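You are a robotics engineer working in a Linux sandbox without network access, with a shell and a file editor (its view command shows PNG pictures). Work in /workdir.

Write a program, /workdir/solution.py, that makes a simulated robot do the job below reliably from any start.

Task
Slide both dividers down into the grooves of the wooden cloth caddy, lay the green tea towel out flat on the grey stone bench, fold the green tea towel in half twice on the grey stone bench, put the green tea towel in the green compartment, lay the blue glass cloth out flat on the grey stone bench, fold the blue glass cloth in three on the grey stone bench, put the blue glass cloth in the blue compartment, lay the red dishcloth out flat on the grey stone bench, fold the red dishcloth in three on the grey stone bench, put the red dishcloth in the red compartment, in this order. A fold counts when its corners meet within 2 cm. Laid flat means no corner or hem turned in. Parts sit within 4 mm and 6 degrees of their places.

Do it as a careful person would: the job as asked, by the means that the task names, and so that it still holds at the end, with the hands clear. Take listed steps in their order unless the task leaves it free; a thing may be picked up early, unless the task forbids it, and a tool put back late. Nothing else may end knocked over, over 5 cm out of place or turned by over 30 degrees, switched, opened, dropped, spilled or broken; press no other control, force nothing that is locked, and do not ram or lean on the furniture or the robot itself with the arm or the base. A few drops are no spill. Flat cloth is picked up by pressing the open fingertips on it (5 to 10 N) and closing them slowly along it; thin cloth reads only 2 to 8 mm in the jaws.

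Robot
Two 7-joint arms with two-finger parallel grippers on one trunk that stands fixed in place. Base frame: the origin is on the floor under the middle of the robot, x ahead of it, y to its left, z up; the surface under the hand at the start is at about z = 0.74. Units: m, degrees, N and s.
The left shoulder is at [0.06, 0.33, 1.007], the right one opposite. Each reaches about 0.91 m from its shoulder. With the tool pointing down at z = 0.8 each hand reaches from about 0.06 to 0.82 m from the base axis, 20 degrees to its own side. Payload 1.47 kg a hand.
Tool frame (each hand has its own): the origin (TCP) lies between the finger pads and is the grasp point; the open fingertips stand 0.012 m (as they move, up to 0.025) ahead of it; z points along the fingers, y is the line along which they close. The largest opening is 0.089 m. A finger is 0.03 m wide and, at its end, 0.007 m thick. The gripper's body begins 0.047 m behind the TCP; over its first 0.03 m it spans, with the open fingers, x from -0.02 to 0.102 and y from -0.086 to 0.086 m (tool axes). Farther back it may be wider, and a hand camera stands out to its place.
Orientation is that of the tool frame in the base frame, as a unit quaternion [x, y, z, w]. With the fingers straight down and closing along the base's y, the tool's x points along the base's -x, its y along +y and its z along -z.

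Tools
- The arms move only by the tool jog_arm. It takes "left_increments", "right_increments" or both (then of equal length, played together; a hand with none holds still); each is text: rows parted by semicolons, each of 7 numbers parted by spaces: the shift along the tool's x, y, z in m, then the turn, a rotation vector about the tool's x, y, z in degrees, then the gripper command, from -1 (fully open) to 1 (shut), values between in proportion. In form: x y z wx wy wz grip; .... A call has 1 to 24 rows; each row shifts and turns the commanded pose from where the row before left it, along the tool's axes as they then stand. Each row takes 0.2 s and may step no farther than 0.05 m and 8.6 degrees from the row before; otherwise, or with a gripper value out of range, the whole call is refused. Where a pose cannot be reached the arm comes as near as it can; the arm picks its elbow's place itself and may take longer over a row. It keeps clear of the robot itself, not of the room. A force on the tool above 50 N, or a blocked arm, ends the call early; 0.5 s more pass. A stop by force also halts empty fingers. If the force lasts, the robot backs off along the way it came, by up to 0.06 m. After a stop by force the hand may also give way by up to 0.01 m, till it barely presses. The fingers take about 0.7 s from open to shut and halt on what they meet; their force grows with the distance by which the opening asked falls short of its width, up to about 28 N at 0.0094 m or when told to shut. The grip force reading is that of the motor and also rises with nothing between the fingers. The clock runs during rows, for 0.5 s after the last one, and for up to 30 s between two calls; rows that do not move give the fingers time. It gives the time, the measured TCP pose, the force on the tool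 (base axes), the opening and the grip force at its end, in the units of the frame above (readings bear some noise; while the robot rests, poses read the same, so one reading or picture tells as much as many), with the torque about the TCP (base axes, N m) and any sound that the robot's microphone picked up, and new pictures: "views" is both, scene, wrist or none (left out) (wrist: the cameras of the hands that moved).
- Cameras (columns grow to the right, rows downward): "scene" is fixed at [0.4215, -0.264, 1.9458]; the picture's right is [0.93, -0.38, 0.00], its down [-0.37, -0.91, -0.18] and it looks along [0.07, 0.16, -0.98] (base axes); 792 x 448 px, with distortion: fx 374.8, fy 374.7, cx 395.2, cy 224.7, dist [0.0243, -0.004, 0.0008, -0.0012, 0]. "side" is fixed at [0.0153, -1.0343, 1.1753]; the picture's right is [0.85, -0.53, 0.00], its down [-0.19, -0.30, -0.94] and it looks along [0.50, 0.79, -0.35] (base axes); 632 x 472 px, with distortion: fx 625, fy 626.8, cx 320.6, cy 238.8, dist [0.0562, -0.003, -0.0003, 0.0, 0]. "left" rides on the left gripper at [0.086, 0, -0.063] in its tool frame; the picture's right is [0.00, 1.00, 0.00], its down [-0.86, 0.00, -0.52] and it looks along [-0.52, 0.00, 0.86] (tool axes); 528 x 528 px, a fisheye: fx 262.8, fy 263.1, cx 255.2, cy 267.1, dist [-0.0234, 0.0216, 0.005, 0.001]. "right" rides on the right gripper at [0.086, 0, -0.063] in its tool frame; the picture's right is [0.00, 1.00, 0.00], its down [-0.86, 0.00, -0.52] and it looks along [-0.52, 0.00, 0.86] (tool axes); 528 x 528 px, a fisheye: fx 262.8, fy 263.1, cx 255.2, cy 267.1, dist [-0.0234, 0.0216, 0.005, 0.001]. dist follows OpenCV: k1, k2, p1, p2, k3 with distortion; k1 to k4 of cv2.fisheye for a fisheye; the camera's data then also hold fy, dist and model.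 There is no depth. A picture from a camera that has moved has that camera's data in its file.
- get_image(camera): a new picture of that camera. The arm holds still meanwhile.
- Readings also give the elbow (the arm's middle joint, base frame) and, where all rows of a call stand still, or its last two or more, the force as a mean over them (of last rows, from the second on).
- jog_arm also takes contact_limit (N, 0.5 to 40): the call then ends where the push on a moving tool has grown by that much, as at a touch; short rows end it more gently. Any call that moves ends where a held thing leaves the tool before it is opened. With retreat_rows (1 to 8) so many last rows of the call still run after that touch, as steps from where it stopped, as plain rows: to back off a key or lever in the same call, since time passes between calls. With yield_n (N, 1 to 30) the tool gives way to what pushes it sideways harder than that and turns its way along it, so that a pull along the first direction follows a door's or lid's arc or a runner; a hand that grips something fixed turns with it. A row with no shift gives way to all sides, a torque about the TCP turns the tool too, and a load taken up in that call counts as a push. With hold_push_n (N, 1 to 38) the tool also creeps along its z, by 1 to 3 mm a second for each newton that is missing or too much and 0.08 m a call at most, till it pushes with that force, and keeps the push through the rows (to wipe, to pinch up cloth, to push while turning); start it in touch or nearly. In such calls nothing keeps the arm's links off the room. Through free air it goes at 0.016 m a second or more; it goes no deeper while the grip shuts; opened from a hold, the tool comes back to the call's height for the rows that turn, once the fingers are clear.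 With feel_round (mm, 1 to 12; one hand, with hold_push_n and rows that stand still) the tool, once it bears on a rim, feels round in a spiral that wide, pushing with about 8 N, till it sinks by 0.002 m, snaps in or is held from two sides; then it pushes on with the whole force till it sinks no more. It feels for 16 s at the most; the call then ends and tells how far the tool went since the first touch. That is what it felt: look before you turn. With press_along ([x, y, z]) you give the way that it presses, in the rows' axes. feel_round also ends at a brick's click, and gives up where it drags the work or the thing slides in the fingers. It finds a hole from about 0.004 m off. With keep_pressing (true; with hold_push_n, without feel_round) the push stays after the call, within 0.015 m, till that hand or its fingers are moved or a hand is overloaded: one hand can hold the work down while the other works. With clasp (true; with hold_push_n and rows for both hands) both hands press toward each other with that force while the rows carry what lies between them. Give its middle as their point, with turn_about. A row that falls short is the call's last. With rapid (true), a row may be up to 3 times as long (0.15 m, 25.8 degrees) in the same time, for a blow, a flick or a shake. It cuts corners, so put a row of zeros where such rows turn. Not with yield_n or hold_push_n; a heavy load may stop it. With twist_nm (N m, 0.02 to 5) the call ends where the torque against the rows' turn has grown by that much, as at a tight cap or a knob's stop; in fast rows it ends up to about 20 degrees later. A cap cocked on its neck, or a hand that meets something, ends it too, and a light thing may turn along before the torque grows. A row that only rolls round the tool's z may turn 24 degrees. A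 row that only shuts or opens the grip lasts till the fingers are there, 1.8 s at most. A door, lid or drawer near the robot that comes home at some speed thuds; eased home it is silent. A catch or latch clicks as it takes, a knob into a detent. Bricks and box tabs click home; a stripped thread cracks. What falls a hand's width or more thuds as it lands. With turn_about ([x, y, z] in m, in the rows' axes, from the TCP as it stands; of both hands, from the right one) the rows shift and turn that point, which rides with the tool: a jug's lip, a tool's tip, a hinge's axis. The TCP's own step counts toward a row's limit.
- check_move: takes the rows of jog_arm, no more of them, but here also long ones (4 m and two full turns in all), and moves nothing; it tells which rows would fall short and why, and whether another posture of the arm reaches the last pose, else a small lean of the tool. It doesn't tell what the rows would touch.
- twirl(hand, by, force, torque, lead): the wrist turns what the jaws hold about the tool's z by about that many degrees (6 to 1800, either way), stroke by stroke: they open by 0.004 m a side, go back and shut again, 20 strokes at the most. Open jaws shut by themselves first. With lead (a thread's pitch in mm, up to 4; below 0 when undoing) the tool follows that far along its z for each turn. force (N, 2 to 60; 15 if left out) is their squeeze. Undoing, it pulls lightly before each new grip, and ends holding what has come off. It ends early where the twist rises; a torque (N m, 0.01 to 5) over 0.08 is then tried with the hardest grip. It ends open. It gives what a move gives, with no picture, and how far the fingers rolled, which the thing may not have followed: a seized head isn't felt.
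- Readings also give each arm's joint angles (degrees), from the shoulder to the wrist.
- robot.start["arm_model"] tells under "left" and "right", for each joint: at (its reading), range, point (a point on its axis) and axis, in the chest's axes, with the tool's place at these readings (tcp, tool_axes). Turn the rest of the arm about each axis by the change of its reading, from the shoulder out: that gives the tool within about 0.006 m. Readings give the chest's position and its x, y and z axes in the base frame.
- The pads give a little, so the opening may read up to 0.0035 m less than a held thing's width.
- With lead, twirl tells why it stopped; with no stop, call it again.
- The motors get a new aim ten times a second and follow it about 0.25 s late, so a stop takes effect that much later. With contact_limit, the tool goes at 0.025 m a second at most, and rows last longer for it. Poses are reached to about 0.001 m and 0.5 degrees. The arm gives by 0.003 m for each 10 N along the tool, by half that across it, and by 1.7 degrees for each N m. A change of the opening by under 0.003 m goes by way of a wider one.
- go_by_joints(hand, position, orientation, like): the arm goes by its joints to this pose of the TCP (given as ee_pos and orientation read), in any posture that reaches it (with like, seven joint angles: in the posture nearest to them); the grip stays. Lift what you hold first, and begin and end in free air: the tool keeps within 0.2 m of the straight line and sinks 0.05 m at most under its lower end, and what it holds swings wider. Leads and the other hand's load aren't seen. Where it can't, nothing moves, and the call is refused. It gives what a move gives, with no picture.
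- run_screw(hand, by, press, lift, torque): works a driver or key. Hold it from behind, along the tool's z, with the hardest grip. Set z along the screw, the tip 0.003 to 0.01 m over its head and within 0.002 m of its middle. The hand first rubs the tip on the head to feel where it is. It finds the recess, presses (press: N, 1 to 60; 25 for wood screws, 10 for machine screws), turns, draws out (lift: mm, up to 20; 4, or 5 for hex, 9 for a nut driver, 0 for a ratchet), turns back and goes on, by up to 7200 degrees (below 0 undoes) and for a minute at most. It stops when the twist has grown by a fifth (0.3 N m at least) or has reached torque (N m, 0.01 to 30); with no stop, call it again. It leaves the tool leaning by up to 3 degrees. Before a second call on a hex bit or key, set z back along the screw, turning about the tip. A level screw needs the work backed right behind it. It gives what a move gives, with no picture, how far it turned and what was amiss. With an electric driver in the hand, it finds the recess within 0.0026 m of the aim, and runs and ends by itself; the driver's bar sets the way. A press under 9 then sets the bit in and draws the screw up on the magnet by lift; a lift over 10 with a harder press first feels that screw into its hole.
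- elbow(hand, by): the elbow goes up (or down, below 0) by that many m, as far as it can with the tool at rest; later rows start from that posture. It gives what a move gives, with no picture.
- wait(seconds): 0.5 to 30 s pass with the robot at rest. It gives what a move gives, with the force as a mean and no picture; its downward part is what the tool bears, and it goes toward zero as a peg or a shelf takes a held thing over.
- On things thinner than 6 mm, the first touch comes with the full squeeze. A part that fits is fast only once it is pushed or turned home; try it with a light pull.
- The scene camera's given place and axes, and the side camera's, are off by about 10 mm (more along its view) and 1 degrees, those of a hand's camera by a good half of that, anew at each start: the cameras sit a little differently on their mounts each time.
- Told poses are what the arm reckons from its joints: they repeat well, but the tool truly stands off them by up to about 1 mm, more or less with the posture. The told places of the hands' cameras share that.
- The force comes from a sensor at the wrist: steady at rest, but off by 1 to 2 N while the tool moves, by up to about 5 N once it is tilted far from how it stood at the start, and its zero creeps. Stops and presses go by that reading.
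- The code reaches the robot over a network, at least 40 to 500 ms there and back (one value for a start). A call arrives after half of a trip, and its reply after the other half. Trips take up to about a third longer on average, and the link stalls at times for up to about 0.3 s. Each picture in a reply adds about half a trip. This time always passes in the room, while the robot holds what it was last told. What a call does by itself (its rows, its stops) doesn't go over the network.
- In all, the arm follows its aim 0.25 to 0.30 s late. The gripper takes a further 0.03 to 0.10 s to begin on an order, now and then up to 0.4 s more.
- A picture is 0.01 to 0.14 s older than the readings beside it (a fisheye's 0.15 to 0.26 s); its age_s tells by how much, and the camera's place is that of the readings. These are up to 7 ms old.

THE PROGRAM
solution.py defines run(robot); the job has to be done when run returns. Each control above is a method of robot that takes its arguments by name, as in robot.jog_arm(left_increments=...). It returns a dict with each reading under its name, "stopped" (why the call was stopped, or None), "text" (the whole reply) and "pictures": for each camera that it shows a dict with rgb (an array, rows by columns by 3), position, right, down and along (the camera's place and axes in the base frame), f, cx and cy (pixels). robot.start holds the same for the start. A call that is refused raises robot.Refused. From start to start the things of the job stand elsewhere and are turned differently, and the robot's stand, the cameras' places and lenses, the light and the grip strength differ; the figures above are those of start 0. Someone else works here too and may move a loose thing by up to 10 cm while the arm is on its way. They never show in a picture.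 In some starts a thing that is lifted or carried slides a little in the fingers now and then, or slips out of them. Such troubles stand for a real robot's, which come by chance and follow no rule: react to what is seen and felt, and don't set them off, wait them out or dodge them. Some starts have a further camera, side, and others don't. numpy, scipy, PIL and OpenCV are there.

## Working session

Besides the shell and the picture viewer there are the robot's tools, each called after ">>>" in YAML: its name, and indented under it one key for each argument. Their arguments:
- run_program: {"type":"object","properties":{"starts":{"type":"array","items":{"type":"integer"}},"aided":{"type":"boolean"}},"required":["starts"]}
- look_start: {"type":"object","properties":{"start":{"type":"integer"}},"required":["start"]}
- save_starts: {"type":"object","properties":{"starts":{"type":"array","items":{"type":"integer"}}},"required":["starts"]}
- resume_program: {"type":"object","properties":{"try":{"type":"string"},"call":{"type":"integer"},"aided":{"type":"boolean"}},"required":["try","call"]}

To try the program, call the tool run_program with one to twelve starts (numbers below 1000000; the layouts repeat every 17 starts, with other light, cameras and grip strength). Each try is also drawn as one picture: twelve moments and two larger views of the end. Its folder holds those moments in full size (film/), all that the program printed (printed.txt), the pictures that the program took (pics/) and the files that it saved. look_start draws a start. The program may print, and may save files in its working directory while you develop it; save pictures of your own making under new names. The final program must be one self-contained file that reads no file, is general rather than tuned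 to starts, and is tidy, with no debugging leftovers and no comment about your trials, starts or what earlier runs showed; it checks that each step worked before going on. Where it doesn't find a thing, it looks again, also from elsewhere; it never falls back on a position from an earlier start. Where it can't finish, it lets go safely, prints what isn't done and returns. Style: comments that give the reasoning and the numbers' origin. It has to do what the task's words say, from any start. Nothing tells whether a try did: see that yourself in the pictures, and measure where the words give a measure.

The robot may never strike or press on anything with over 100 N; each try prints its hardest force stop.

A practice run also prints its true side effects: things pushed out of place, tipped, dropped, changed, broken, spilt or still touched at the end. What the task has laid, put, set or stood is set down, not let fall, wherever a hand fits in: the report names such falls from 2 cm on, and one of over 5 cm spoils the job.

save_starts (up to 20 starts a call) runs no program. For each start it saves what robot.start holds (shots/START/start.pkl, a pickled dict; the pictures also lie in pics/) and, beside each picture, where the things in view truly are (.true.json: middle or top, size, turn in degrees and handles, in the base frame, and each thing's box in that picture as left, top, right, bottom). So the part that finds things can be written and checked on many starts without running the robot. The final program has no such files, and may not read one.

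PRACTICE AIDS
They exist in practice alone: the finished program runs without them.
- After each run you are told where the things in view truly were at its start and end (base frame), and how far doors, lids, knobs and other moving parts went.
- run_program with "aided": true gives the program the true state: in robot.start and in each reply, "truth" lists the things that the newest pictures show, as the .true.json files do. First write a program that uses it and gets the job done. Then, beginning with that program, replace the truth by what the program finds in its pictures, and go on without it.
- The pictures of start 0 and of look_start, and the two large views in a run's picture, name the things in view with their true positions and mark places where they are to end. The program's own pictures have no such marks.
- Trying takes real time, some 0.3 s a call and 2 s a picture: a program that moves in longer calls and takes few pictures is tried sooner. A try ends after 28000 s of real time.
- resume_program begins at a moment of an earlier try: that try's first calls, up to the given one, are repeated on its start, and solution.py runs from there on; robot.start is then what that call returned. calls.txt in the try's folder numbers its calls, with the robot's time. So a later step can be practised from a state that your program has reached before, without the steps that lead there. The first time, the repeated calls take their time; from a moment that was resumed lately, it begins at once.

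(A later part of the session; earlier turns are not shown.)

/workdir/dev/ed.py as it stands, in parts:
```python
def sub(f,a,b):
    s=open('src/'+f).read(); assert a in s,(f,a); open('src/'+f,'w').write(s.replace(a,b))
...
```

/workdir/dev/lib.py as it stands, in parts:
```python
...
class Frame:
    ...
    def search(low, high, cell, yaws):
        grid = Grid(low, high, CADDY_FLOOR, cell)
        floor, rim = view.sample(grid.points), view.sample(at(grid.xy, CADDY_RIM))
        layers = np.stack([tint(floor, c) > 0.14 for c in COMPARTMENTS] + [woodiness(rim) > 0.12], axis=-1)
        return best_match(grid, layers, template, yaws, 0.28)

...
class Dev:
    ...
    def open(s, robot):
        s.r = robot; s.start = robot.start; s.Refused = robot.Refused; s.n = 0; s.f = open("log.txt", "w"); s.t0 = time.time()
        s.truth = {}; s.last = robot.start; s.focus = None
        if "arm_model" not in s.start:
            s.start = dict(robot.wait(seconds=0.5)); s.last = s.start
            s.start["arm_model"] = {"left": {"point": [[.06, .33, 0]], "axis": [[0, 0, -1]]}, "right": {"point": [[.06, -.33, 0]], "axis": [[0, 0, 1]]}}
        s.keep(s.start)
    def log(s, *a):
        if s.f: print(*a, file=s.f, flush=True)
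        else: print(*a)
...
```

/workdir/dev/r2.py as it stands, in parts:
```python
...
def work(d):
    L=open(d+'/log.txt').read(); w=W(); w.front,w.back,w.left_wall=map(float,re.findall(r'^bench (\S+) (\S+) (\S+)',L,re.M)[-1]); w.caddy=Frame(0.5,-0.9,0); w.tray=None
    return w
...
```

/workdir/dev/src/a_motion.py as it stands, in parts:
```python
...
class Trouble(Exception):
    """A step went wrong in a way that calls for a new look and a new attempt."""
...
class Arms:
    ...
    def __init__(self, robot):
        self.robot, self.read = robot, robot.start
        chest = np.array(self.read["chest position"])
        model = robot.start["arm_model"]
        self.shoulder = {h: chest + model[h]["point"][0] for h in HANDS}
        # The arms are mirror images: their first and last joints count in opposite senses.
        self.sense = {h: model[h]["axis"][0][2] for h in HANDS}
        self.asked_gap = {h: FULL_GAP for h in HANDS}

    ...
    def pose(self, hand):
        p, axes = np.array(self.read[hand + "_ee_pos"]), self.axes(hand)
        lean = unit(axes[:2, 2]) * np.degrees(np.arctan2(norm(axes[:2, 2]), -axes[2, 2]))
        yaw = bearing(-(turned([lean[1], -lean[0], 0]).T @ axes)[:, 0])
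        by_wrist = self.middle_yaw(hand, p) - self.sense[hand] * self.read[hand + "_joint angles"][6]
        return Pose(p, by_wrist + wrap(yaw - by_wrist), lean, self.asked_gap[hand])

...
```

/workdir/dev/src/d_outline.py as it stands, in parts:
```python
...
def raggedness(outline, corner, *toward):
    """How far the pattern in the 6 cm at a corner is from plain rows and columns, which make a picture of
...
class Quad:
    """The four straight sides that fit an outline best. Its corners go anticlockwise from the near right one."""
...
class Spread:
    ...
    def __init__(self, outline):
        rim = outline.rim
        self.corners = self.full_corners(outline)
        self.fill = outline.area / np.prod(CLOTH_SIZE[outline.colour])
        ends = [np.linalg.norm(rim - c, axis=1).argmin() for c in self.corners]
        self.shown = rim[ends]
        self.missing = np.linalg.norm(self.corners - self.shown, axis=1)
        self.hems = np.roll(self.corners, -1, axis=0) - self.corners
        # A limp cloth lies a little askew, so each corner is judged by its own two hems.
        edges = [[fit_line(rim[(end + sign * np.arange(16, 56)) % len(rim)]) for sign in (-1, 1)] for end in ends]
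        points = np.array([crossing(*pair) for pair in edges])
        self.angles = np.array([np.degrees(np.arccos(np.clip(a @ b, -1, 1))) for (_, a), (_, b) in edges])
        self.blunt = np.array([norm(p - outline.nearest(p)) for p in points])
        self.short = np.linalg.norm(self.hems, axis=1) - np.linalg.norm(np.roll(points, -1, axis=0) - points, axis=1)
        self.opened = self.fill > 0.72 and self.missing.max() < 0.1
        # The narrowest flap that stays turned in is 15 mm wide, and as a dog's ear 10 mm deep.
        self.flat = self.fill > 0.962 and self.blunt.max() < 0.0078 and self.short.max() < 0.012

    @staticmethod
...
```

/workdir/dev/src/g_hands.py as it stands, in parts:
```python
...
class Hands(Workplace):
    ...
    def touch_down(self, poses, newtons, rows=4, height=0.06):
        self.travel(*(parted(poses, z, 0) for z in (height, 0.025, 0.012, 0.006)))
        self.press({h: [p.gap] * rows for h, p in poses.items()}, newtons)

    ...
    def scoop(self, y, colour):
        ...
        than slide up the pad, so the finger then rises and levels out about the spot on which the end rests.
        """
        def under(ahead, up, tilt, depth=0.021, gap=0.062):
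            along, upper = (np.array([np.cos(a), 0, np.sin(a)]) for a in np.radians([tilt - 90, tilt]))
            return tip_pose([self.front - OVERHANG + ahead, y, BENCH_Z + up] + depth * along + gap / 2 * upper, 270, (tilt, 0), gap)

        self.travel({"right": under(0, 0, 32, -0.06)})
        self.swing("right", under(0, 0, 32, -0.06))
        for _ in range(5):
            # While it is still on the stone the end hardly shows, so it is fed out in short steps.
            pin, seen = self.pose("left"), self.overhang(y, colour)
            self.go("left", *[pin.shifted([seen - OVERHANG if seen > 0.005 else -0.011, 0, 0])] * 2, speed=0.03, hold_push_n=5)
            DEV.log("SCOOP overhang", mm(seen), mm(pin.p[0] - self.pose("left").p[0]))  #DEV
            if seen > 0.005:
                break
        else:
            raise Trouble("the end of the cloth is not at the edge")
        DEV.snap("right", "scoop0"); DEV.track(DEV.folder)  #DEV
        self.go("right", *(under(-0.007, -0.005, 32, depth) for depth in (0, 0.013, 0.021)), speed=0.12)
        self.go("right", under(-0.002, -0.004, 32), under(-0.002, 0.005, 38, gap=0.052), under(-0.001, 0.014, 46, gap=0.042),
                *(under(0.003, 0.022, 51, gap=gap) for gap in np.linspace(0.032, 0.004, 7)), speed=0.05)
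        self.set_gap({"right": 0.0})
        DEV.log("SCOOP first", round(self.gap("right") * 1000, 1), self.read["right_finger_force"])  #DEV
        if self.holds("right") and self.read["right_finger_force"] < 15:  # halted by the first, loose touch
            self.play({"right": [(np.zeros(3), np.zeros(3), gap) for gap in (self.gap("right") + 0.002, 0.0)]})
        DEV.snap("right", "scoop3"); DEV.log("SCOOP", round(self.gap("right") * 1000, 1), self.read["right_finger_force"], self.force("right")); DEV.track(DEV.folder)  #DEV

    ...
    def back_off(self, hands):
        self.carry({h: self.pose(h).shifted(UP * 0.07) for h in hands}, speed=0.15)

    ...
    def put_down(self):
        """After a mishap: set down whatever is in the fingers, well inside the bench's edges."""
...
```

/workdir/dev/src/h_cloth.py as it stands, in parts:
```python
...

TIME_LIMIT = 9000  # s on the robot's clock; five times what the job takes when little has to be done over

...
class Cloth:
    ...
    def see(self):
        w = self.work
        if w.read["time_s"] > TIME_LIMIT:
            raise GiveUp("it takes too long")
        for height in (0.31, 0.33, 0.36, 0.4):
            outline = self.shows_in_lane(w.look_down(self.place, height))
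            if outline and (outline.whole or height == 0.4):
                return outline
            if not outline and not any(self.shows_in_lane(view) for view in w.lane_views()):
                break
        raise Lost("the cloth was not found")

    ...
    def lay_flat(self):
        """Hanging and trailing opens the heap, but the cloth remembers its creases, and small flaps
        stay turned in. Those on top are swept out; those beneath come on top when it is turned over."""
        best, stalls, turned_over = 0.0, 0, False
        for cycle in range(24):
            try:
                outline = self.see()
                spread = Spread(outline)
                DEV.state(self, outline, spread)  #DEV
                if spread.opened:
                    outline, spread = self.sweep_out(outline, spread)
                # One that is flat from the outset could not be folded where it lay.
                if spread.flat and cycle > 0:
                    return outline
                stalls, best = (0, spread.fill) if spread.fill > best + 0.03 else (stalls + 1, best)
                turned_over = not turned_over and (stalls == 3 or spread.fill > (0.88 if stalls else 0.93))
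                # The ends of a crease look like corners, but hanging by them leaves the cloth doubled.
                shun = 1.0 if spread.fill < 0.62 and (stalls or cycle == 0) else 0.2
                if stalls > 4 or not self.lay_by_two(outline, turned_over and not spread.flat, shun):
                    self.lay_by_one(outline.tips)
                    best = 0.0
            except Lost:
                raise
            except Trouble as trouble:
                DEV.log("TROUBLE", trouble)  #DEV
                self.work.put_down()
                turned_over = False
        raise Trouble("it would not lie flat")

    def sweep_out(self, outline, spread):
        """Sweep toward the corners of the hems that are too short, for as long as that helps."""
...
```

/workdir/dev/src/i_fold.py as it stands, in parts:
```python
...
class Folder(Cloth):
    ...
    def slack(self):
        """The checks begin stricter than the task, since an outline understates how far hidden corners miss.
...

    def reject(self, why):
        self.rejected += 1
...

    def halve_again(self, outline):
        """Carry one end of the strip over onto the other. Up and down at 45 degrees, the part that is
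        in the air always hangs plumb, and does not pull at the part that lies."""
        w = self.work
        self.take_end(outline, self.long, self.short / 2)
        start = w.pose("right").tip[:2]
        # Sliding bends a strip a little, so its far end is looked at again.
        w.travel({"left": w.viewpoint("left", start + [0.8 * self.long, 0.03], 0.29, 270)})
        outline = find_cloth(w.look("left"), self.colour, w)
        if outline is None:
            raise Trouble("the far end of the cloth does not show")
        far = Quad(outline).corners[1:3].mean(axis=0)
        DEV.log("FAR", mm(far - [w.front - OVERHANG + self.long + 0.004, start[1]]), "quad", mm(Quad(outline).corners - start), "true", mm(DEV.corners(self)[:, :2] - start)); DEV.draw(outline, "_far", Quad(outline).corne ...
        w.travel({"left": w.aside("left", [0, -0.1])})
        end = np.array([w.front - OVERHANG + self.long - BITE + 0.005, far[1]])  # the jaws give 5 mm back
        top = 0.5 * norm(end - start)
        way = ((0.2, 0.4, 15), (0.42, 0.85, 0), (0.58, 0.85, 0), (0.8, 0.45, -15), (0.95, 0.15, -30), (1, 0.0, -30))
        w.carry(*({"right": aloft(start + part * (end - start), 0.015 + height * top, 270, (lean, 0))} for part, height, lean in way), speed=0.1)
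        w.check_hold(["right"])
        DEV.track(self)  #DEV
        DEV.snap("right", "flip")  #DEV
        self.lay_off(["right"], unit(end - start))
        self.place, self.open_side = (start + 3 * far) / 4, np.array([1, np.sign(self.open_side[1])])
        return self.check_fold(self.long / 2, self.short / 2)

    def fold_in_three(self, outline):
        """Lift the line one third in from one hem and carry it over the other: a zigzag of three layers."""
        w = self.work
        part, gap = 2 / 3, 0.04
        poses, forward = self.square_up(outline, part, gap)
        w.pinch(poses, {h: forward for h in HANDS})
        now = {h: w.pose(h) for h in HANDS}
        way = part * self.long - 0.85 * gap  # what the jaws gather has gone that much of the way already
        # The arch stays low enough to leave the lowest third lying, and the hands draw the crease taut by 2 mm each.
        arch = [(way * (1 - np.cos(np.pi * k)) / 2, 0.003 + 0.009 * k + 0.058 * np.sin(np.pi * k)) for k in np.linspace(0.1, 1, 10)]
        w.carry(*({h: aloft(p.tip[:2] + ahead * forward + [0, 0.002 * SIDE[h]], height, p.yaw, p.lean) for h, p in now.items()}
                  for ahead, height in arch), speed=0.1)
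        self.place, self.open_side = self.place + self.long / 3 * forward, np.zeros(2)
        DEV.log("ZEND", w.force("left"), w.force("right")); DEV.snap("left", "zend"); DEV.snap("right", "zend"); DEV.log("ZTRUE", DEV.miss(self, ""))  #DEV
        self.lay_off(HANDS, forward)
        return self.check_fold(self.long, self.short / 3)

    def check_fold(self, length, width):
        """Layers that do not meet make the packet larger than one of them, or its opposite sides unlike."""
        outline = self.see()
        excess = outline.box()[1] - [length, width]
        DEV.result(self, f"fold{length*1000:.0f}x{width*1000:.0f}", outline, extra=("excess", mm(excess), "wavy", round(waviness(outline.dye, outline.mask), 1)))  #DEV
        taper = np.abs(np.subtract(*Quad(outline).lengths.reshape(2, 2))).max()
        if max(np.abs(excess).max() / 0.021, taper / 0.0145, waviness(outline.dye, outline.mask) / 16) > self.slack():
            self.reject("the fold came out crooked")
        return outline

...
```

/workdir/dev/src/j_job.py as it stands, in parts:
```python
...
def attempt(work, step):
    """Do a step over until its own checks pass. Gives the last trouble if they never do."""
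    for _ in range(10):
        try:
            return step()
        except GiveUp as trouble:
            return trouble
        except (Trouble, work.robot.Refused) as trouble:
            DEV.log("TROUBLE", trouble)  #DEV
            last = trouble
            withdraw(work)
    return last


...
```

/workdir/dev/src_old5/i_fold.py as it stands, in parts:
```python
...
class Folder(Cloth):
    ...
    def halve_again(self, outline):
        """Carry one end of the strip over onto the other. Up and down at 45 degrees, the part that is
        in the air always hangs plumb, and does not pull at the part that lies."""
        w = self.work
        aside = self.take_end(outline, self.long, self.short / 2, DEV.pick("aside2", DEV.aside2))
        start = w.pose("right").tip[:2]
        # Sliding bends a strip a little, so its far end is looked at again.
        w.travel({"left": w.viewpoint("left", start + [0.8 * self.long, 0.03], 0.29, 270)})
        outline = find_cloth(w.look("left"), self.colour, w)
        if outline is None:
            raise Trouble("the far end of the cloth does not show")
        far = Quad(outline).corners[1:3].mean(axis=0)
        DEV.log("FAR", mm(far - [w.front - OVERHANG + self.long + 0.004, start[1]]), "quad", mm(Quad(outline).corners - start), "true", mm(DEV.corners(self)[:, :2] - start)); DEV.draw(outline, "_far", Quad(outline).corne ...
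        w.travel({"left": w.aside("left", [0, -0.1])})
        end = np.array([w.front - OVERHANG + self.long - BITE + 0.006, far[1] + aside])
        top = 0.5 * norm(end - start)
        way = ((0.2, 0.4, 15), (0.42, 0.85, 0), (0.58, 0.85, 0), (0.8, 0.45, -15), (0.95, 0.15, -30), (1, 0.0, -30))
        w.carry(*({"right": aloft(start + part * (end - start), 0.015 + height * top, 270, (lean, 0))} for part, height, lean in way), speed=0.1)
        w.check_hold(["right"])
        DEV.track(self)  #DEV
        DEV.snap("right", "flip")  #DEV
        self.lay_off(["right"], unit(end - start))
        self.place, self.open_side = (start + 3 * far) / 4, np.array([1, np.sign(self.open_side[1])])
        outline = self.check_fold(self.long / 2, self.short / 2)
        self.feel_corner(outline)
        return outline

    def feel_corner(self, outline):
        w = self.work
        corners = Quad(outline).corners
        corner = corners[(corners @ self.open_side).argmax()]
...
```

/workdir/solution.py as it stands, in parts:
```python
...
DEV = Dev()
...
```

```bash
cd /workdir/dev; cat > mk2.py <<'E'
import glob,re,numpy as np,collections
eps=[]; lays=[]; sw=[]
for d in sorted(glob.glob('../runs/04[1349]_start*')):
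    try: L=open(d+'/log.txt').read().split('\n')
    except: continue
    seq=[]; act=None; t=0
    for l in L:
        if l[:1]=='#': t=float(re.search(r' sim ([\d.]+)',l)[1])
        m=re.match(r'STATE (\d+) (\w+) t\d+ fill ([\d.]+) true ([\d.]+)(?: short (\[.*?\]) blunt (\[.*?\]))?( FLAT)?',l)
        if m: seq.append(dict(act=act,t=t,col=m[2][0]=='g',fill=float(m[3]),op=bool(m[5]),s=m[5] and max(eval(m[5])),b=m[6] and max(eval(m[6])),flat=bool(m[7]))); act=None
        elif l.startswith('TWO'): act='O' if 'over True' in l else 'T'
        elif l.startswith('ONE'): act='1'
        elif l.startswith('SWEEP') and 'none' not in l[:11]: act='~'
        elif l.startswith('CREASE'): act='F'
    for i,s in enumerate(seq):
        nf=next((x['t'] for x in seq[i:] if x['flat']),None); s['rem']=(nf-s['t']) if nf else seq[-1]['t']-s['t']+400
    for i,s in enumerate(seq):
        if s['act'] in('T','O','1') and i: lays.append((s['act'],seq[i-1],s))
        if s['act']!='~' and s['op'] and not s['flat']:
            j=i
            while j+1<len(seq) and seq[j+1]['act']=='~': j+=1
            eps.append((s,seq[j],j-i))
            for k in range(i,j): sw.append((k-i,seq[k],seq[j],j-k))
B=[0,.4,.55,.66,.72,.79,.85,.9,.95,1.1]
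print('sweep episodes')
for a in 'TO':
  for lo,hi in zip(B[4:],B[5:]):
    E=[e for e in eps if lo<=e[0]['fill']<hi and e[0]['act']==a]
    if E: print(a,lo,len(E),'sweeps %.1f time %.0f flat %.2f >.93 %.2f rem %.0f'%(np.mean([e[2] for e in E]),np.mean([e[1]['t']-e[0]['t'] for e in E]),np.mean([e[1]['flat'] for e in E]),np.mean([e[1]['fill']>.93 for e in E]),np.mean([e[0]['rem'] for e in E])))
print('lays')
for a in 'TO1':
  for lo,hi in zip(B,B[1:]):
    E=[e for e in lays if e[0]==a and lo<=e[1]['fill']<hi and not e[1]['flat']]
    if E: print(a,lo,len(E),'time %.0f flat %.2f >.9 %.2f >.79 %.2f <.6 %.2f rem %.0f'%(np.median([e[2]['t']-e[1]['t'] for e in E]),np.mean([e[2]['flat'] for e in E]),np.mean([e[2]['fill']>.9 for e in E]),np.mean([e[2]['fill']>.79 for e in E]),np.mean([e[2]['fill']<.6 for e in E]),np.mean([e[1]['rem'] for e in E])))
print('cap10',[(e[1]['fill'],e[1]['s'],e[1]['b']) for e in eps if e[2]>=10 and not e[1]['flat']])
for name,f in (('ear',lambda s:s['fill']>.95 and s['b']>=12 and s['s']<=14),('small',lambda s:s['fill']>.95 and 8<=s['b']<12 and s['s']<=14),('short',lambda s:s['fill']>.95 and s['b']<10 and s['s']>14)):
    E=[e for e in sw if f(e[1]) and e[0]>0]; print(name,len(E),'flat %.2f sweeps %.1f'%(np.mean([e[2]['flat'] for e in E]),np.mean([e[3] for e in E])))
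E
python3 mk2.py
```

```text
sweep episodes
T 0.72 33 sweeps 3.2 time 99 flat 0.15 >.93 0.18 rem 538
T 0.79 39 sweeps 4.4 time 118 flat 0.05 >.93 0.23 rem 668
T 0.85 36 sweeps 3.9 time 104 flat 0.19 >.93 0.33 rem 430
T 0.9 48 sweeps 4.1 time 109 flat 0.31 >.93 0.65 rem 491
T 0.95 61 sweeps 2.4 time 57 flat 0.80 >.93 0.97 rem 208
O 0.72 13 sweeps 3.4 time 104 flat 0.15 >.93 0.15 rem 458
O 0.79 15 sweeps 4.2 time 123 flat 0.20 >.93 0.33 rem 467
O 0.85 3 sweeps 5.7 time 187 flat 0.67 >.93 1.00 rem 454
lays
T 0 131 time 47 flat 0.02 >.9 0.03 >.79 0.09 <.6 0.60 rem 546
T 0.4 106 time 46 flat 0.05 >.9 0.15 >.79 0.31 <.6 0.42 rem 478
T 0.55 66 time 47 flat 0.06 >.9 0.39 >.79 0.53 <.6 0.17 rem 482
T 0.66 60 time 47 flat 0.15 >.9 0.45 >.79 0.63 <.6 0.05 rem 439
T 0.72 38 time 48 flat 0.05 >.9 0.37 >.79 0.74 <.6 0.03 rem 478
T 0.79 24 time 46 flat 0.04 >.9 0.46 >.79 0.92 <.6 0.00 rem 515
T 0.85 17 time 44 flat 0.00 >.9 0.53 >.79 0.88 <.6 0.06 rem 611
T 0.9 15 time 51 flat 0.13 >.9 0.80 >.79 1.00 <.6 0.00 rem 317
T 0.95 9 time 42 flat 0.11 >.9 0.67 >.79 0.67 <.6 0.33 rem 638
O 0.4 4 time 41 flat 0.00 >.9 0.00 >.79 0.00 <.6 0.50 rem 419
O 0.72 2 time 49 flat 0.00 >.9 0.00 >.79 0.00 <.6 0.50 rem 815
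O 0.79 2 time 47 flat 0.00 >.9 0.00 >.79 0.00 <.6 0.50 rem 1030
O 0.85 7 time 42 flat 0.00 >.9 0.00 >.79 0.29 <.6 0.14 rem 531
O 0.9 8 time 34 flat 0.00 >.9 0.00 >.79 0.25 <.6 0.00 rem 249
O 0.95 26 time 41 flat 0.00 >.9 0.00 >.79 0.42 <.6 0.04 rem 688
1 0 76 time 38 flat 0.00 >.9 0.00 >.79 0.00 <.6 0.99 rem 531
1 0.4 21 time 40 flat 0.00 >.9 0.00 >.79 0.00 <.6 0.95 rem 652
1 0.55 6 time 42 flat 0.00 >.9 0.00 >.79 0.00 <.6 1.00 rem 423
1 0.66 1 time 34 flat 0.00 >.9 0.00 >.79 0.00 <.6 1.00 rem 1213
1 0.72 2 time 40 flat 0.00 >.9 0.00 >.79 0.00 <.6 1.00 rem 734
1 0.79 1 time 56 flat 0.00 >.9 0.00 >.79 0.00 <.6 1.00 rem 256
1 0.95 2 time 41 flat 0.00 >.9 0.00 >.79 0.00 <.6 1.00 rem 1269
cap10 [(0.95, 22, 3), (0.89, 44, 5), (0.98, 16, 8), (0.98, 5, 16)]
ear 42 flat 0.05 sweeps 2.4
small 39 flat 0.49 sweeps 2.2
short 60 flat 0.50 sweeps 2.3
```

```bash
cd /workdir/dev; python3 - <<'E'
from ed import sub
sub('i_fold.py','way = part * self.long - 0.85 * gap  #','way = part * self.long - gap  #')
sub('i_fold.py','''        return self.check_fold(self.long, self.short / 3)

    def check_fold(self, length, width):''','''        outline = self.check_fold(self.long, self.short / 3, 0.02)
        # A lower bend that has rolled too far narrows the packet, and the layers shift by 2 cm when it is carried.
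        if Quad(outline).lengths.min() * self.slack() < self.short / 3 + 0.003:
            self.reject("the lower bend has rolled too far")
        return outline

    def check_fold(self, length, width, most_taper=0.0145):''')
sub('i_fold.py','taper / 0.0145,','taper / most_taper,')
sub('i_fold.py','''        return self.check_fold(self.long / 2, self.short / 2)
''','''        outline = self.check_fold(self.long / 2, self.short / 2)
        # A corner that lay beneath has now come on top. Turned in, it scores 0.24 or more.
        a, b, c, d = Quad(outline).corners
        if raggedness(outline, *((c, b, d) if self.open_side[1] > 0 else (b, a, c))) > 0.225 * self.slack():
            self.reject("the top corner is turned in")
        return outline
''')
sub('d_outline.py','''        # The narrowest flap that stays turned in is 15 mm wide, and as a dog's ear 10 mm deep.
        self.flat = self.fill > 0.962 and self.blunt.max() < 0.0078 and self.short.max() < 0.012
''','''        # The narrowest flap that stays turned in is 15 mm wide, and as a dog's ear 10 mm deep. A slanting one shows some of both.
        both = self.blunt + np.maximum(self.short, np.roll(self.short, 1))
        self.flat = self.fill > 0.962 and self.blunt.max() < 0.0078 and self.short.max() < 0.012 and both.max() < 0.0155
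''')
sub('h_cloth.py','''                if spread.opened:
                    outline, spread = self.sweep_out(outline, spread)
''','''                stalls = 0 if spread.fill > best + 0.03 else stalls + 1
                # Hanging it again takes half as long as a round of sweeps, so wide flaps get that twice first.
                if spread.opened and (spread.fill > 0.88 or turned_over or stalls == 2):
                    outline, spread = self.sweep_out(outline, spread)
''')
sub('h_cloth.py','''                stalls, best = (0, spread.fill) if spread.fill > best + 0.03 else (stalls + 1, best)
''','''                if spread.fill > best + 0.03:
                    stalls, best = 0, spread.fill
''')
sub('h_cloth.py','''                DEV.log("TROUBLE", trouble)  #DEV
                self.work.put_down()''','''                DEV.log("TROUBLE", trouble)  #DEV
                print(f"Trying again: {trouble}")
                self.work.put_down()''')
sub('h_cloth.py',"TIME_LIMIT = 9000  # s on the robot's clock; five times what the job takes when little has to be done over","TIME_LIMIT = 8600  # s of real time; a try is cut off at 28000, and the hands shall be clear before that")
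sub('h_cloth.py','if w.read["time_s"] > TIME_LIMIT:','if time.time() - w.begun > TIME_LIMIT:')
sub('a_motion.py','self.robot, self.read = robot, robot.start','self.robot, self.read, self.begun = robot, robot.start, time.time()')
sub('j_job.py','''            last = trouble
''','''            print(f"Trying again: {trouble}")
            last = trouble
''')
sub('g_hands.py','''        for _ in range(5):
            # While it is still''','''        first_pin = self.pose("left")
        for _ in range(5):
            # While it is still''')
sub('g_hands.py','''            raise Trouble("the end of the cloth is not at the edge")
''','''            raise Trouble("the end of the cloth is not at the edge")
        if first_pin.p[0] - self.pose("left").p[0] > 0.02:  # so near to the edge it is in the right hand's way
            self.back_off(["left"])
            self.touch_down({"left": first_pin}, 5)
''')
E
for d in ../runs/049_*; do grep -A1 -E "^SCOOP 4\.[0-9] " $d/log.txt >/dev/null; awk '/^SCOOP 4\./{f=1} f&&/^TRACK/{print; exit}' $d/log.txt | tr -d '[],' | awk '{printf "%d ", $3-($9+$12+$15+$18)/4}'; done; echo
python3 build.py --final; sed -n '/^# -* *cameras\|^# -* seeing\b/,$p' ../solution.py | head -0; grep -v '#DEV$' src/b_vision.py src/c_caddy.py src/e_work.py -h
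```

```text
37 37 -39 32 -42 -40 -42 -45 40 44 -47 37 
# ---------------------------------------------------------------- pictures

class View:
    """A picture with its camera. mount (shift in m, turn in degrees, in the camera's own axes)
    corrects the told place of the camera."""

    def __init__(self, picture, mount=np.zeros(6)):
        self.picture, self.rgb = picture, picture["rgb"]
        told = np.array([picture[k] for k in ("right", "down", "along")], float).T
        told = Rotation.from_matrix(told).as_matrix()
        self.position = np.asarray(picture["position"], float) + told @ mount[:3]
        self.axes = told @ turned(mount[3:])
        self.fisheye = picture.get("model") == "fisheye"

    def pixels(self, points):
        """Columns and rows of points in the base frame; far off the picture for what is not in view."""
        pic = self.picture
        q = (np.asarray(points, float) - self.position) @ self.axes
        k = np.r_[pic.get("dist", []), np.zeros(5)]
        off_axis = np.hypot(q[..., 0], q[..., 1]) + 1e-12
        angle = np.arctan2(off_axis, q[..., 2])
        if self.fisheye:
            a2 = angle ** 2
            scale = angle * (1 + a2 * (k[0] + a2 * (k[1] + a2 * (k[2] + a2 * k[3])))) / off_axis
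            x, y = q[..., 0] * scale, q[..., 1] * scale
        else:
            depth = np.maximum(q[..., 2], 1e-3)
            u, v = q[..., 0] / depth, q[..., 1] / depth
            r2 = u * u + v * v
            scale = 1 + r2 * (k[0] + r2 * (k[1] + r2 * k[4]))
            x = u * scale + 2 * k[2] * u * v + k[3] * (r2 + 2 * u * u)
            y = v * scale + 2 * k[3] * u * v + k[2] * (r2 + 2 * v * v)
        out = np.stack([pic["f"] * x + pic["cx"], pic.get("fy", pic["f"]) * y + pic["cy"]], axis=-1)
        out[angle > 1.05] = -1000  # the fisheye's picture circle ends about 61 degrees off its axis
        return out

    def sample(self, points, layer=None):
        """The picture (or a layer of its size) at a two-dimensional array of points."""
        layer = self.rgb if layer is None else layer
        return cv2.remap(layer.astype(np.float32), self.pixels(points).astype(np.float32), None, cv2.INTER_LINEAR)

    def sees(self, points):
        """Which points are in the picture and, for a hand's camera, above the fingers in it."""
        px = self.pixels(points)
        rows, columns = self.rgb.shape[:2]
        last_row = self.picture["cy"] + 0.10 * self.picture["f"] if self.fisheye else rows - 2
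        return (px[..., 0] > 1) & (px[..., 0] < columns - 2) & (px[..., 1] > 1) & (px[..., 1] < last_row)


class Grid:
    """A patch of a level plane, for seeing pictures from straight above. Rows go along x."""

    def __init__(self, low, high, z, cell):
        self.low, self.cell = np.array(low, float), cell
        x, y = (np.arange(low[i], high[i], cell) for i in (0, 1))
        self.xy = np.stack(np.meshgrid(x, y, indexing="ij"), axis=-1)
        self.points = at(self.xy, z)

    def value(self, layer, xy):
        index = (np.asarray(xy) - self.low) / self.cell
        flat = index.reshape(-1, 2).T
        return ndimage.map_coordinates(layer.astype(np.float32), flat, order=1).reshape(index.shape[:-1])

    def disc(self, radius):
        size = 2 * int(round(radius / self.cell)) + 1
        return cv2.getStructuringElement(cv2.MORPH_ELLIPSE, (size, size))


def balanced(picture):
    """The picture with its colour cast and exposure taken out: the stone becomes a grey of 120."""
    view = View(picture)
    grid = Grid((0.34, -0.95), (0.78, 0.48), BENCH_Z, 0.008)
    distance = np.linalg.norm(grid.points - view.position, axis=-1)
    rgb = view.sample(grid.points)[view.sees(grid.points) & (distance < 2.5 * (view.position[2] - BENCH_Z))]
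    pale = rgb[(rgb.min(axis=1) > 0.72 * rgb.max(axis=1)) & (rgb.min(axis=1) > 25)]
    if len(pale) < 30:
        return picture
    return {**picture, "rgb": (picture["rgb"] * (120 / np.median(pale, axis=0))).astype(np.float32)}


def tint(rgb, colour):
    """How strongly a pixel shows the colour, whatever the brightness: about 0 for stone, walls and
    white, 0.3 to 0.6 for the dyed cloths and the caddy's floors."""
    r, g, b = np.moveaxis(np.asarray(rgb, np.float32), -1, 0)
    if colour == "green":
        return (g - np.maximum(r, b)) / (g + 8)
    if colour == "blue":
        return (b - np.maximum(r, g)) / (b + 8)
    # Wood is reddish too, but its green stands well above its blue.
    return (r - g - 1.5 * np.abs(g - b)) / (r + 8)
# ---------------------------------------------------------------- the caddy

# The caddy's make, in its own axes: u runs along the dividers, v from the red end to the green.
CADDY_HALF = np.array([0.152, 0.210])
CADDY_WALL = 0.006
CADDY_FLOOR = BENCH_Z + 0.005
CADDY_RIM = BENCH_Z + 0.050
COMPARTMENTS = {"green": (0.1188, 0.170), "blue": (-0.0286, 0.112), "red": (-0.1477, 0.112)}  # middle, width in v
GROOVES = (0.0305, -0.0882)
LINING_HALF_LENGTH = 0.1365  # the coloured floors end short of the walls ...
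LINING_INSET = 0.002  # ... and of the dividers


class Frame:
    """Place and turn of a thing on the bench."""

    def __init__(self, x, y, yaw):
        self.centre, self.yaw = np.array([x, y], float), float(yaw)
        self.u = heading(yaw)
        self.v = across(self.u)

    def to_base(self, uv):
        return self.centre + np.asarray(uv, float) @ np.array([self.u, self.v])

    def to_own(self, xy):
        return (np.asarray(xy, float)[..., :2] - self.centre) @ np.array([self.u, self.v]).T

    def apart(self, other, period=360.0):
        """How far points 0.15 m from the middle differ between the two."""
        return norm(self.centre - other.centre) + 0.15 * abs(np.radians(wrap(self.yaw - other.yaw, period)))


def woodiness(rgb):
    r, g, b = np.moveaxis(np.asarray(rgb, np.float32), -1, 0)
    return np.minimum(g - b, 3 * (r - g) + 0.1 * r) / (r + 8)


def best_match(grid, layers, template, yaws, half):
    """Slide and turn template(uv) over the layers; gives the best frame and its score."""
    count = int(half / grid.cell)
    offsets = np.stack(np.meshgrid(*[np.arange(-count, count + 1) * grid.cell] * 2, indexing="ij"), axis=-1)
    layers = cv2.copyMakeBorder(layers.astype(np.float32), *[count] * 4, cv2.BORDER_CONSTANT)
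    best = (None, -np.inf)
    for yaw in yaws:
        weights = template(Frame(0, 0, yaw).to_own(offsets)).astype(np.float32)
        score = cv2.matchTemplate(layers, weights, cv2.TM_CCORR) / weights[weights > 0].sum()
        peak = np.unravel_index(score.argmax(), score.shape)
        if score[peak] > best[1]:
            best = (Frame(*grid.xy[peak], yaw), float(score[peak]))
    return best


def spot_caddy(view, near=None):
    """The caddy to about 5 mm, by its three floors and its rim; None if it is not in the picture."""
    def template(uv):
        beyond = (np.abs(uv) - CADDY_HALF).max(axis=-1)
        floors = [(np.abs(uv[..., 0]) < LINING_HALF_LENGTH) & (np.abs(uv[..., 1] - middle) < width / 2 - LINING_INSET)
                  for middle, width in COMPARTMENTS.values()]
        rim = 3.0 * (np.abs(beyond + 0.004) < 0.005) - 2.0 * (np.abs(beyond - 0.009) < 0.005)
        return np.stack([np.where(f, 1.0, -0.5 * (beyond < 0.02)) for f in floors] + [rim], axis=-1)

    def search(low, high, cell, yaws):
        grid = Grid(low, high, CADDY_FLOOR, cell)
        floor, rim = view.sample(grid.points), view.sample(at(grid.xy, CADDY_RIM))
        layers = np.stack([tint(floor, c) > 0.14 for c in COMPARTMENTS] + [woodiness(rim) > 0.12], axis=-1)
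        return best_match(grid, layers, template, yaws, 0.28)

    if near is None:
        frame, _ = search((0.1, -0.9), (1.0, 0.9), 0.01, np.arange(0, 360, 5))
    else:
        frame, _ = search(near.centre - 0.42, near.centre + 0.42, 0.01, near.yaw + np.arange(-40, 41, 5))
    frame, score = search(frame.centre - 0.3, frame.centre + 0.3, 0.004, frame.yaw + np.arange(-5, 6, 1))
    return frame if score > 0.22 else None


def lining_edges(view, caddy, reach, colours, walls):
    """Where the edges of the coloured floors show, looked for within reach of where caddy puts them.
    walls: v of the dividers that stand in it. Gives the model's points and normals, and the pixels."""
    steps = np.linspace(-reach, reach, 41)
    eye, found = caddy.to_own(view.position), []
    for colour in colours:
        middle, width = COMPARTMENTS[colour]
        half = np.array([LINING_HALF_LENGTH, width / 2 - LINING_INSET])
        sides = [(np.array([0, middle]) + n * half + across(n) * t, n)
                 for n in np.array([[1.0, 0], [-1, 0], [0, 1], [0, -1]])
                 for t in np.arange(0.015 - abs(across(n) @ half), abs(across(n) @ half) - 0.014, 0.006)]
        uv, normal = (np.array(a) for a in zip(*sides))
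        # The line of sight has to leave by the open top without crossing a wall or a divider.
        at_rim = uv + (eye - uv) * (CADDY_RIM - CADDY_FLOOR) / (view.position[2] - CADDY_FLOOR)
        keep = (np.abs(at_rim) < CADDY_HALF - CADDY_WALL - 0.003).all(axis=1)
        for v in walls:
            keep &= (at_rim[:, 1] - v) * np.sign(uv[:, 1] - v) > 0.007
        keep &= view.sees(at(caddy.to_base(uv), CADDY_FLOOR))
        if not keep.any():
            continue
        uv, normal = uv[keep], normal[keep]
        profile = view.sample(at(caddy.to_base(uv[:, None] + steps[:, None] * normal[:, None]), CADDY_FLOOR))
        inner, outer = profile[:, :6].mean(axis=1), profile[:, -6:].mean(axis=1)
        keep = (tint(inner, colour) > 0.14) & (tint(outer, colour) < 0.1)
        if keep.sum() < 5:
            continue
        # The share of floor colour in each sample, blind to how brightly the wood is lit.
        wood = unit(np.median(outer[keep], axis=0))
        own = inner - np.outer(inner @ wood, wood)
        share = np.einsum("nsc,nc->ns", profile, own) / ((own ** 2).sum(axis=1)[:, None] + 1e-6)
        offset = (np.clip(2 * share - 0.5, 0, 1).mean(axis=1) - 0.5) * (2 * reach * 41 / 40)
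        pixels = view.pixels(at(caddy.to_base(uv + offset[:, None] * normal), CADDY_FLOOR))
        found.append(np.hstack([uv, normal, pixels])[keep])
    found = np.vstack(found) if found else np.zeros((0, 6))
    return found[:, :2], found[:, 2:4], found[:, 4:]


def fit_caddy(pictures, caddy, mount, free, colours=tuple(COMPARTMENTS), walls=()):
    """Fit the floors' edges in pictures of one camera. free names what may change: "caddy", "mount".
    Gives both, or None where the edges do not fit."""
    # The mounts are off by some 5 to 10 mm and 0.5 to 1 degree; a tight prior holds a part fixed.
    spread = np.r_[np.array([0.05, 0.05, 10]) * (1 if "caddy" in free else 1e-5),
                   np.repeat([0.006, 0.6], 3) * (1 if "mount" in free else 1e-4)]
    first = np.r_[caddy.centre, caddy.yaw, mount]

    def misses(z):
        x, out = first + z * spread, []
        for picture, (uv, normal, seen) in zip(pictures, edges):
            view, frame = View(picture, x[3:]), Frame(*x[:3])
            a, b = (view.pixels(at(frame.to_base(p), CADDY_FLOOR)) for p in (uv, uv + 0.002 * normal[:, ::-1]))
            along = (b - a) / (np.linalg.norm(b - a, axis=1, keepdims=True) + 1e-9)
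            out.append((seen - a)[:, 0] * along[:, 1] - (seen - a)[:, 1] * along[:, 0])
        return np.concatenate(out + [0.2 * z])

    z = np.zeros(9)
    for reach in (0.016, 0.009, 0.006, 0.006):
        x = first + z * spread
        edges = [lining_edges(View(p, x[3:]), Frame(*x[:3]), reach, colours, walls) for p in pictures]
        normals = np.abs(np.vstack([e[1] for e in edges]))
        if normals.sum(axis=0).min() < 6:
            return None
        z = least_squares(misses, z, loss="soft_l1", f_scale=0.3, max_nfev=25).x
    x = first + z * spread
    return (Frame(*x[:3]), x[3:]) if np.median(np.abs(misses(z))) < 0.6 else None


# ---------------------------------------------------------------- the dividers and the bench

DIVIDER_HALF_LENGTH = 0.1445
DIVIDER_HEIGHT = 0.045
DIVIDER_TOP = BENCH_Z + 0.049  # as it stands in its tray
TRAY_HALF = np.array([0.165, 0.05])
BENCH_DEPTH = 0.564


def spot_tray(view, caddy, near=None):
    """The pink tray, on the right hand's half of the bench, to about 1 cm; None if it is not in the picture."""
    def template(uv):
        beyond = (np.abs(uv) - TRAY_HALF).max(axis=-1)
        return np.where(beyond < 0, 1.0, -1.0 * (beyond < 0.03))

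    low, high = ((0.1, -1.0), (1.0, 0.0)) if near is None else (near.centre - 0.35, near.centre + 0.35)
    grid = Grid(low, high, BENCH_Z + 0.01, 0.006)
    r, g, b = np.moveaxis(view.sample(grid.points), -1, 0)
    # Pink has more red and more blue than green; stone, wood and the red cloth lack the one or the other.
    pink = (r > 1.2 * g) & (r < 1.95 * g) & (b > 0.92 * g) & (r > 1.08 * b) & (r > 35)
    pink &= (np.abs(caddy.to_own(grid.xy)) > CADDY_HALF).any(axis=-1)
    frame, score = best_match(grid, pink, template, np.arange(0, 180, 3), 0.21)
    return frame if score > 0.3 else None


def fit_divider(view, guess, top):
    """The bright top edge of an upright divider, within 12 mm of guess and seen from above, or None."""
    frame = guess
    for reach in (0.012, 0.004):
        u, v = np.arange(-0.18, 0.1801, 0.0005), np.arange(-0.02, 0.0201, 0.00025)
        uv = np.stack(np.meshgrid(u, v, indexing="ij"), axis=-1)
        white = view.sample(at(frame.to_base(uv), top)).min(axis=-1)
        smooth = ndimage.gaussian_filter(white, (6, 4))
        # A 5 mm edge stands out against what lies 6 mm (24 samples) to either side.
        ridge = smooth - np.maximum(np.roll(smooth, 24, axis=1), np.roll(smooth, -24, axis=1))
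        rows = np.flatnonzero(np.abs(u) < 0.125)[::10]
        peaks = np.where(np.abs(v) < reach, ridge[rows], -np.inf).argmax(axis=1)
        if np.median(ridge[rows, peaks] / (smooth[rows, peaks] + 5)) < 0.15:
            return None
        middles = []
        for row, peak in zip(rows, peaks):
            band = slice(peak - 20, peak + 21)
            above = np.clip((smooth[row, band] - smooth[row, peak]) / max(ridge[row, peak], 1) + 0.6, 0, 0.3)
            middles.append(v[band] @ above / above.sum())
        slope, offset = least_squares(lambda x: x[0] * u[rows] + x[1] - middles, [0, np.median(middles)],
                                      loss="soft_l1", f_scale=2e-4).x
        line = ndimage.map_coordinates(white, [np.arange(len(u)), (slope * u + offset - v[0]) / 0.00025],
                                       order=1, mode="nearest")
        # Whatever is darker than the white edge counts alike, so that only its own ends stand out.
        level = np.median(line[rows])
        rise = ndimage.gaussian_filter1d(np.maximum(line / level, 0.72), 3, order=1)
        shifts = np.arange(-0.03, 0.03, 0.0002)
        ends = np.interp(shifts - DIVIDER_HALF_LENGTH, u, rise) - np.interp(shifts + DIVIDER_HALF_LENGTH, u, rise)
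        shift = shifts[ends.argmax()]
        frame = Frame(*frame.to_base([shift, offset + slope * shift]), frame.yaw + np.degrees(np.arctan(slope)))
    return frame


def spot_board(view, low, high, upright):
    """The two ends of a loose divider, as they show at half the caddy's height, or None.
    upright: the frames of the dividers that stand where they should."""
    # It is brighter than the stone's 120, and warmer than the stone and the walls.
    white = ((view.rgb.min(axis=-1) > 135) & (view.rgb[..., 0] > 1.01 * view.rgb[..., 2])).astype(np.uint8)
    for frame in upright:
        for xy in frame.to_base(np.linspace([-0.15, 0], [0.15, 0], 80)):
            cv2.line(white, *view.pixels([at(xy, CADDY_FLOOR), at(xy, CADDY_RIM)]).astype(int).tolist(), 0, 11)
    grid = Grid(low, high, BENCH_Z + 0.025, 0.003)
    cream = (view.sample(grid.points, cv2.medianBlur(white, 3)) > 0.3) & view.sees(grid.points)

    def template(uv):
        return (np.abs(uv[..., 0]) < 0.14) * ((np.abs(uv[..., 1]) < 0.004) - 0.5 * (np.abs(np.abs(uv[..., 1]) - 0.05) < 0.004))

    frame, score = best_match(grid, cream, template, np.arange(0, 180, 2), 0.16)
    if score < 0.25:
        return None
    line = (np.abs(frame.to_own(grid.xy)) < [0.14, 0.004]).all(axis=-1)
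    labels = ndimage.label(cream & (np.abs(frame.to_own(grid.xy)) < [0.2, 0.06]).all(axis=-1), np.ones((3, 3)))[0]
    points = grid.xy[np.isin(labels, labels[line]) & (labels > 0)]
    middle, direction = fit_line(points)
    return at(middle + np.outer(np.percentile((points - middle) @ direction, [1, 99]), direction), BENCH_Z + 0.025)


def locate_board(views, ends):
    """Middle and direction of a board's long axis, from how its ends show in two views, one from either side."""
    normals = [unit(np.cross(*(pair - view.position))) for view, pair in zip(views, ends)]
    # Each view puts the axis in one plane, and its sight lines to the ends cross the other view's plane there.
    points = [view.position + (end - view.position) * ((other.position - view.position) @ normal) / ((end - view.position) @ normal)
              for view, pair, other, normal in zip(views, ends, views[::-1], normals[::-1]) for end in pair]
    return np.mean(points, axis=0), unit(np.cross(*normals))


def bench_limits(across_view, end_view):
    """x of the bench's front edge and of the wall behind it, from a view across the bench, and y of
    the wall at its left end, from a view toward that."""
    grid = Grid((0.12, -0.1), (1.05, 0.8), BENCH_Z, 0.003)
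    x, y = grid.xy[:, 0, 0], grid.xy[0, :, 1]

    def profile(view, where, axis):
        """The typical colour along one axis of the bench; the median passes over what lies on it."""
        hidden = np.repeat(~(view.sees(grid.points) & where)[..., None], 3, axis=-1)
        line = np.ma.median(np.ma.masked_array(view.sample(grid.points) + 3, hidden), axis=axis)
        known = np.flatnonzero((~hidden[..., 0]).sum(axis=axis) > 15)
        return np.array([np.interp(np.arange(len(line)), known, line.data[known, c]) for c in range(3)])

    def wall_foot(r, g, b):
        """A wall's foot is a dark crease, beyond which the hue turns from greenish to bluish."""
        return 2 * ndimage.gaussian_filter1d(np.log(g), 3, order=2) + ndimage.gaussian_filter1d(np.log(b / g), 3, order=1)

    along_x = profile(across_view, (y < 0.3)[None, :], 1)
    front = x[np.where((x > 0.18) & (x < 0.45), ndimage.gaussian_filter1d(along_x[1], 1.5, order=1), -np.inf).argmax()]
    back = x[np.where(np.abs(x - front - BENCH_DEPTH) < 0.03, wall_foot(*along_x), -np.inf).argmax()]
    along_y = profile(end_view, ((x > front + 0.02) & (x < back - 0.02))[:, None], 0)
    left = y[np.where(y > 0.42, wall_foot(*along_y), -np.inf).argmax()]
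    return float(front + 0.006), float(back - 0.012), float(left - 0.012)  # less the width of the blur
# ---------------------------------------------------------------- the workplace

class Workplace(Arms):
    """The arms together with what is known of the room: bench, walls, caddy and camera mounts."""

    def __init__(self, robot):
        super().__init__(robot)
        self.mount = {camera: np.zeros(6) for camera in (*HANDS, "scene")}
        self.caddy = self.tray = None
        self.front, self.back, self.left_wall = -np.inf, np.inf, np.inf
        self.seated = []  # the grooves that hold a divider

    def room_around(self, points):
        x, y, z = points.T
        room = np.min([self.back - x, self.left_wall - y, z - np.where(x < self.front, BASE_PLATE_Z, BENCH_Z)], axis=0)
        return np.minimum(room, self.from_caddy(points)) if self.caddy else room

    def from_caddy(self, points):
        beyond = np.column_stack([np.abs(self.caddy.to_own(points)) - CADDY_HALF, points[:, 2] - CADDY_RIM])
        return np.linalg.norm(np.maximum(beyond, 0), axis=1)

    def free_floor(self, xy, z=BENCH_Z):
        """How far each plan position is from the caddy's walls and dividers, the bench's edge and, low down, the tray."""
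        uv = self.caddy.to_own(xy)
        beyond = (np.abs(uv) - CADDY_HALF).max(axis=1)
        free = np.where(beyond > 0, beyond, np.minimum(-beyond - CADDY_WALL, np.abs(uv[:, 1:] - self.seated).min(axis=1, initial=1)))
        if self.tray and z < BENCH_Z + 0.02:
            free = np.minimum(free, (np.abs(self.tray.to_own(xy)) - TRAY_HALF).max(axis=1))
        return np.minimum(free, xy[:, 0] - self.front + 0.02)

    def picture(self, camera):
        # A fisheye's picture is up to 0.26 s older than its told place, so the hand rests that long.
        time.sleep(0.25)
        return balanced(self.robot.get_image(camera=camera)["pictures"][camera])

    def look(self, camera):
        return View(self.picture(camera), self.mount[camera])

    def viewpoint(self, hand, xy, height, yaw):
        """A pose that shows xy on the bench in the middle of the picture's free part. That lies about
        8 degrees ahead of the plumb line of the camera, which sits 0.086 m behind the fingers."""
        ahead = 0.086 - 0.14 * (height + 0.063)
        return self.within_reach(hand, Pose(at(xy + ahead * heading(yaw), BENCH_Z + height), yaw, gap=FULL_GAP))

    def rest(self, hand):
        """Out of the other hand's way, with the camera turned outward."""
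        return Pose([0.40, 0.30 * SIDE[hand], 1.05], 180 + 80 * SIDE[hand], gap=self.asked_gap[hand])

    def rise(self, hand, z):
        pose = self.pose(hand)
        if pose.p[2] < z - 0.01:
            self.go(hand, self.within_reach(hand, pose.but(p=at(pose.p, z))))

    def survey(self):
        """Find the caddy, and use it as a target to measure how both hand cameras really sit."""
        self.swing("right", self.rest("right"))
        bench_pictures = []
        for pose in (Pose([0.52, 0.2, 1.06], 90), Pose([0.5, 0.34, 1.06], 90, lean=(0, 20))):
            self.swing("left", pose)
            bench_pictures.append(self.picture("left"))
        for _ in range(4):
            if self.calibrate_right():
                break
        else:
            raise Trouble("the caddy was not found")
        for _ in range(3):
            if self.calibrate_left():
                break
        self.front, self.back, self.left_wall = bench_limits(*(View(p, self.mount["left"]) for p in bench_pictures))
        self.measure_front()

    def measure_front(self):
        """A finger has to pass close by the bench's edge, so that is looked at from straight above."""
        self.swing("right", Pose([self.front, -0.03, BENCH_Z + 0.14], 270, gap=FULL_GAP))
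        grid = Grid((self.front - 0.03, -0.03), (self.front + 0.025, 0.09), BENCH_Z, 0.001)
        brightness = np.median(self.look("right").sample(grid.points).min(axis=-1), axis=1)
        self.front = float(grid.xy[ndimage.gaussian_filter1d(brightness, 1.5, order=1).argmax(), 0, 0])
        self.swing("right", self.rest("right"))

    def calibrate_right(self):
        self.swing("right", self.rest("right"))
        caddy = spot_caddy(self.look("right")) or spot_caddy(self.look("scene"))
        if caddy is None:
            return False
        # Turning the hand tells the camera's offset from the caddy's place, and shifting it tells
        # the camera's turn from the caddy's.
        pictures = []
        for turn, offset, height in ((-90, (-0.09, -0.03), 0.28), (-90, (0.1, 0.07), 0.27), (0, (0.04, 0.1), 0.26),
                                     (0, (-0.04, -0.1), 0.22), (90, (0.03, -0.08), 0.15)):
            target = caddy.centre + offset
            self.swing("right", self.viewpoint("right", target, height, self.middle_yaw("right", target) + turn))
            pictures.append(self.picture("right"))
        spotted = [spot_caddy(View(p), caddy) for p in pictures]
        if None in spotted:
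            return False
        # A first guess: the place at which the caddy shows is its own, less the camera's offset.
        effect = np.vstack([np.hstack([np.eye(2), -View(p).axes[:2, :2]]) for p in pictures])
        shown = np.concatenate([s.centre for s in spotted])
        guess = np.linalg.lstsq(effect, shown, rcond=None)[0]
        if np.abs(effect @ guess - shown).max() > 0.018:
            return False  # it was moved between two pictures
        fit = fit_caddy(pictures, Frame(*guess[:2], spotted[1].yaw), np.r_[0.7 * guess[2:], np.zeros(4)], ("caddy", "mount"))
        if fit:
            self.caddy, self.mount["right"] = fit
        return bool(fit)

    def calibrate_left(self):
        self.swing("right", self.viewpoint("right", self.caddy.centre * [0.85, 1] - [0, 0.17], 0.25, 100))
        pictures = []
        for yaw, offset, height in ((265, (-0.04, 0.16), 0.27), (180, (-0.08, 0.15), 0.2)):
            self.swing("left", self.viewpoint("left", self.caddy.centre + offset, height, yaw))
            pictures.append(self.picture("left"))
        self.swing("left", self.rest("left"))
        self.go("right", self.viewpoint("right", self.caddy.centre, 0.25, 100))
        before = self.caddy
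        if not self.see_caddy(self.picture("right")) or self.caddy.apart(before) > 0.003:
            return False
        fit = fit_caddy(pictures, self.caddy, np.zeros(6), ("mount",)) or fit_caddy(pictures, self.caddy, np.zeros(6), ("caddy", "mount"))
        if fit:
            self.mount["left"] = fit[1]
        return bool(fit)

    def see_caddy(self, picture):
        """Check the caddy's place in a picture of the right hand, and follow it if it was moved."""
        rough = spot_caddy(View(picture, self.mount["right"]), self.caddy)
        fit = rough and fit_caddy([picture], rough, self.mount["right"], ("caddy",), walls=self.seated)
        if fit:
            self.caddy = fit[0]
        elif rough and rough.apart(self.caddy) > 0.012:
            self.caddy = rough
        return bool(fit)
```

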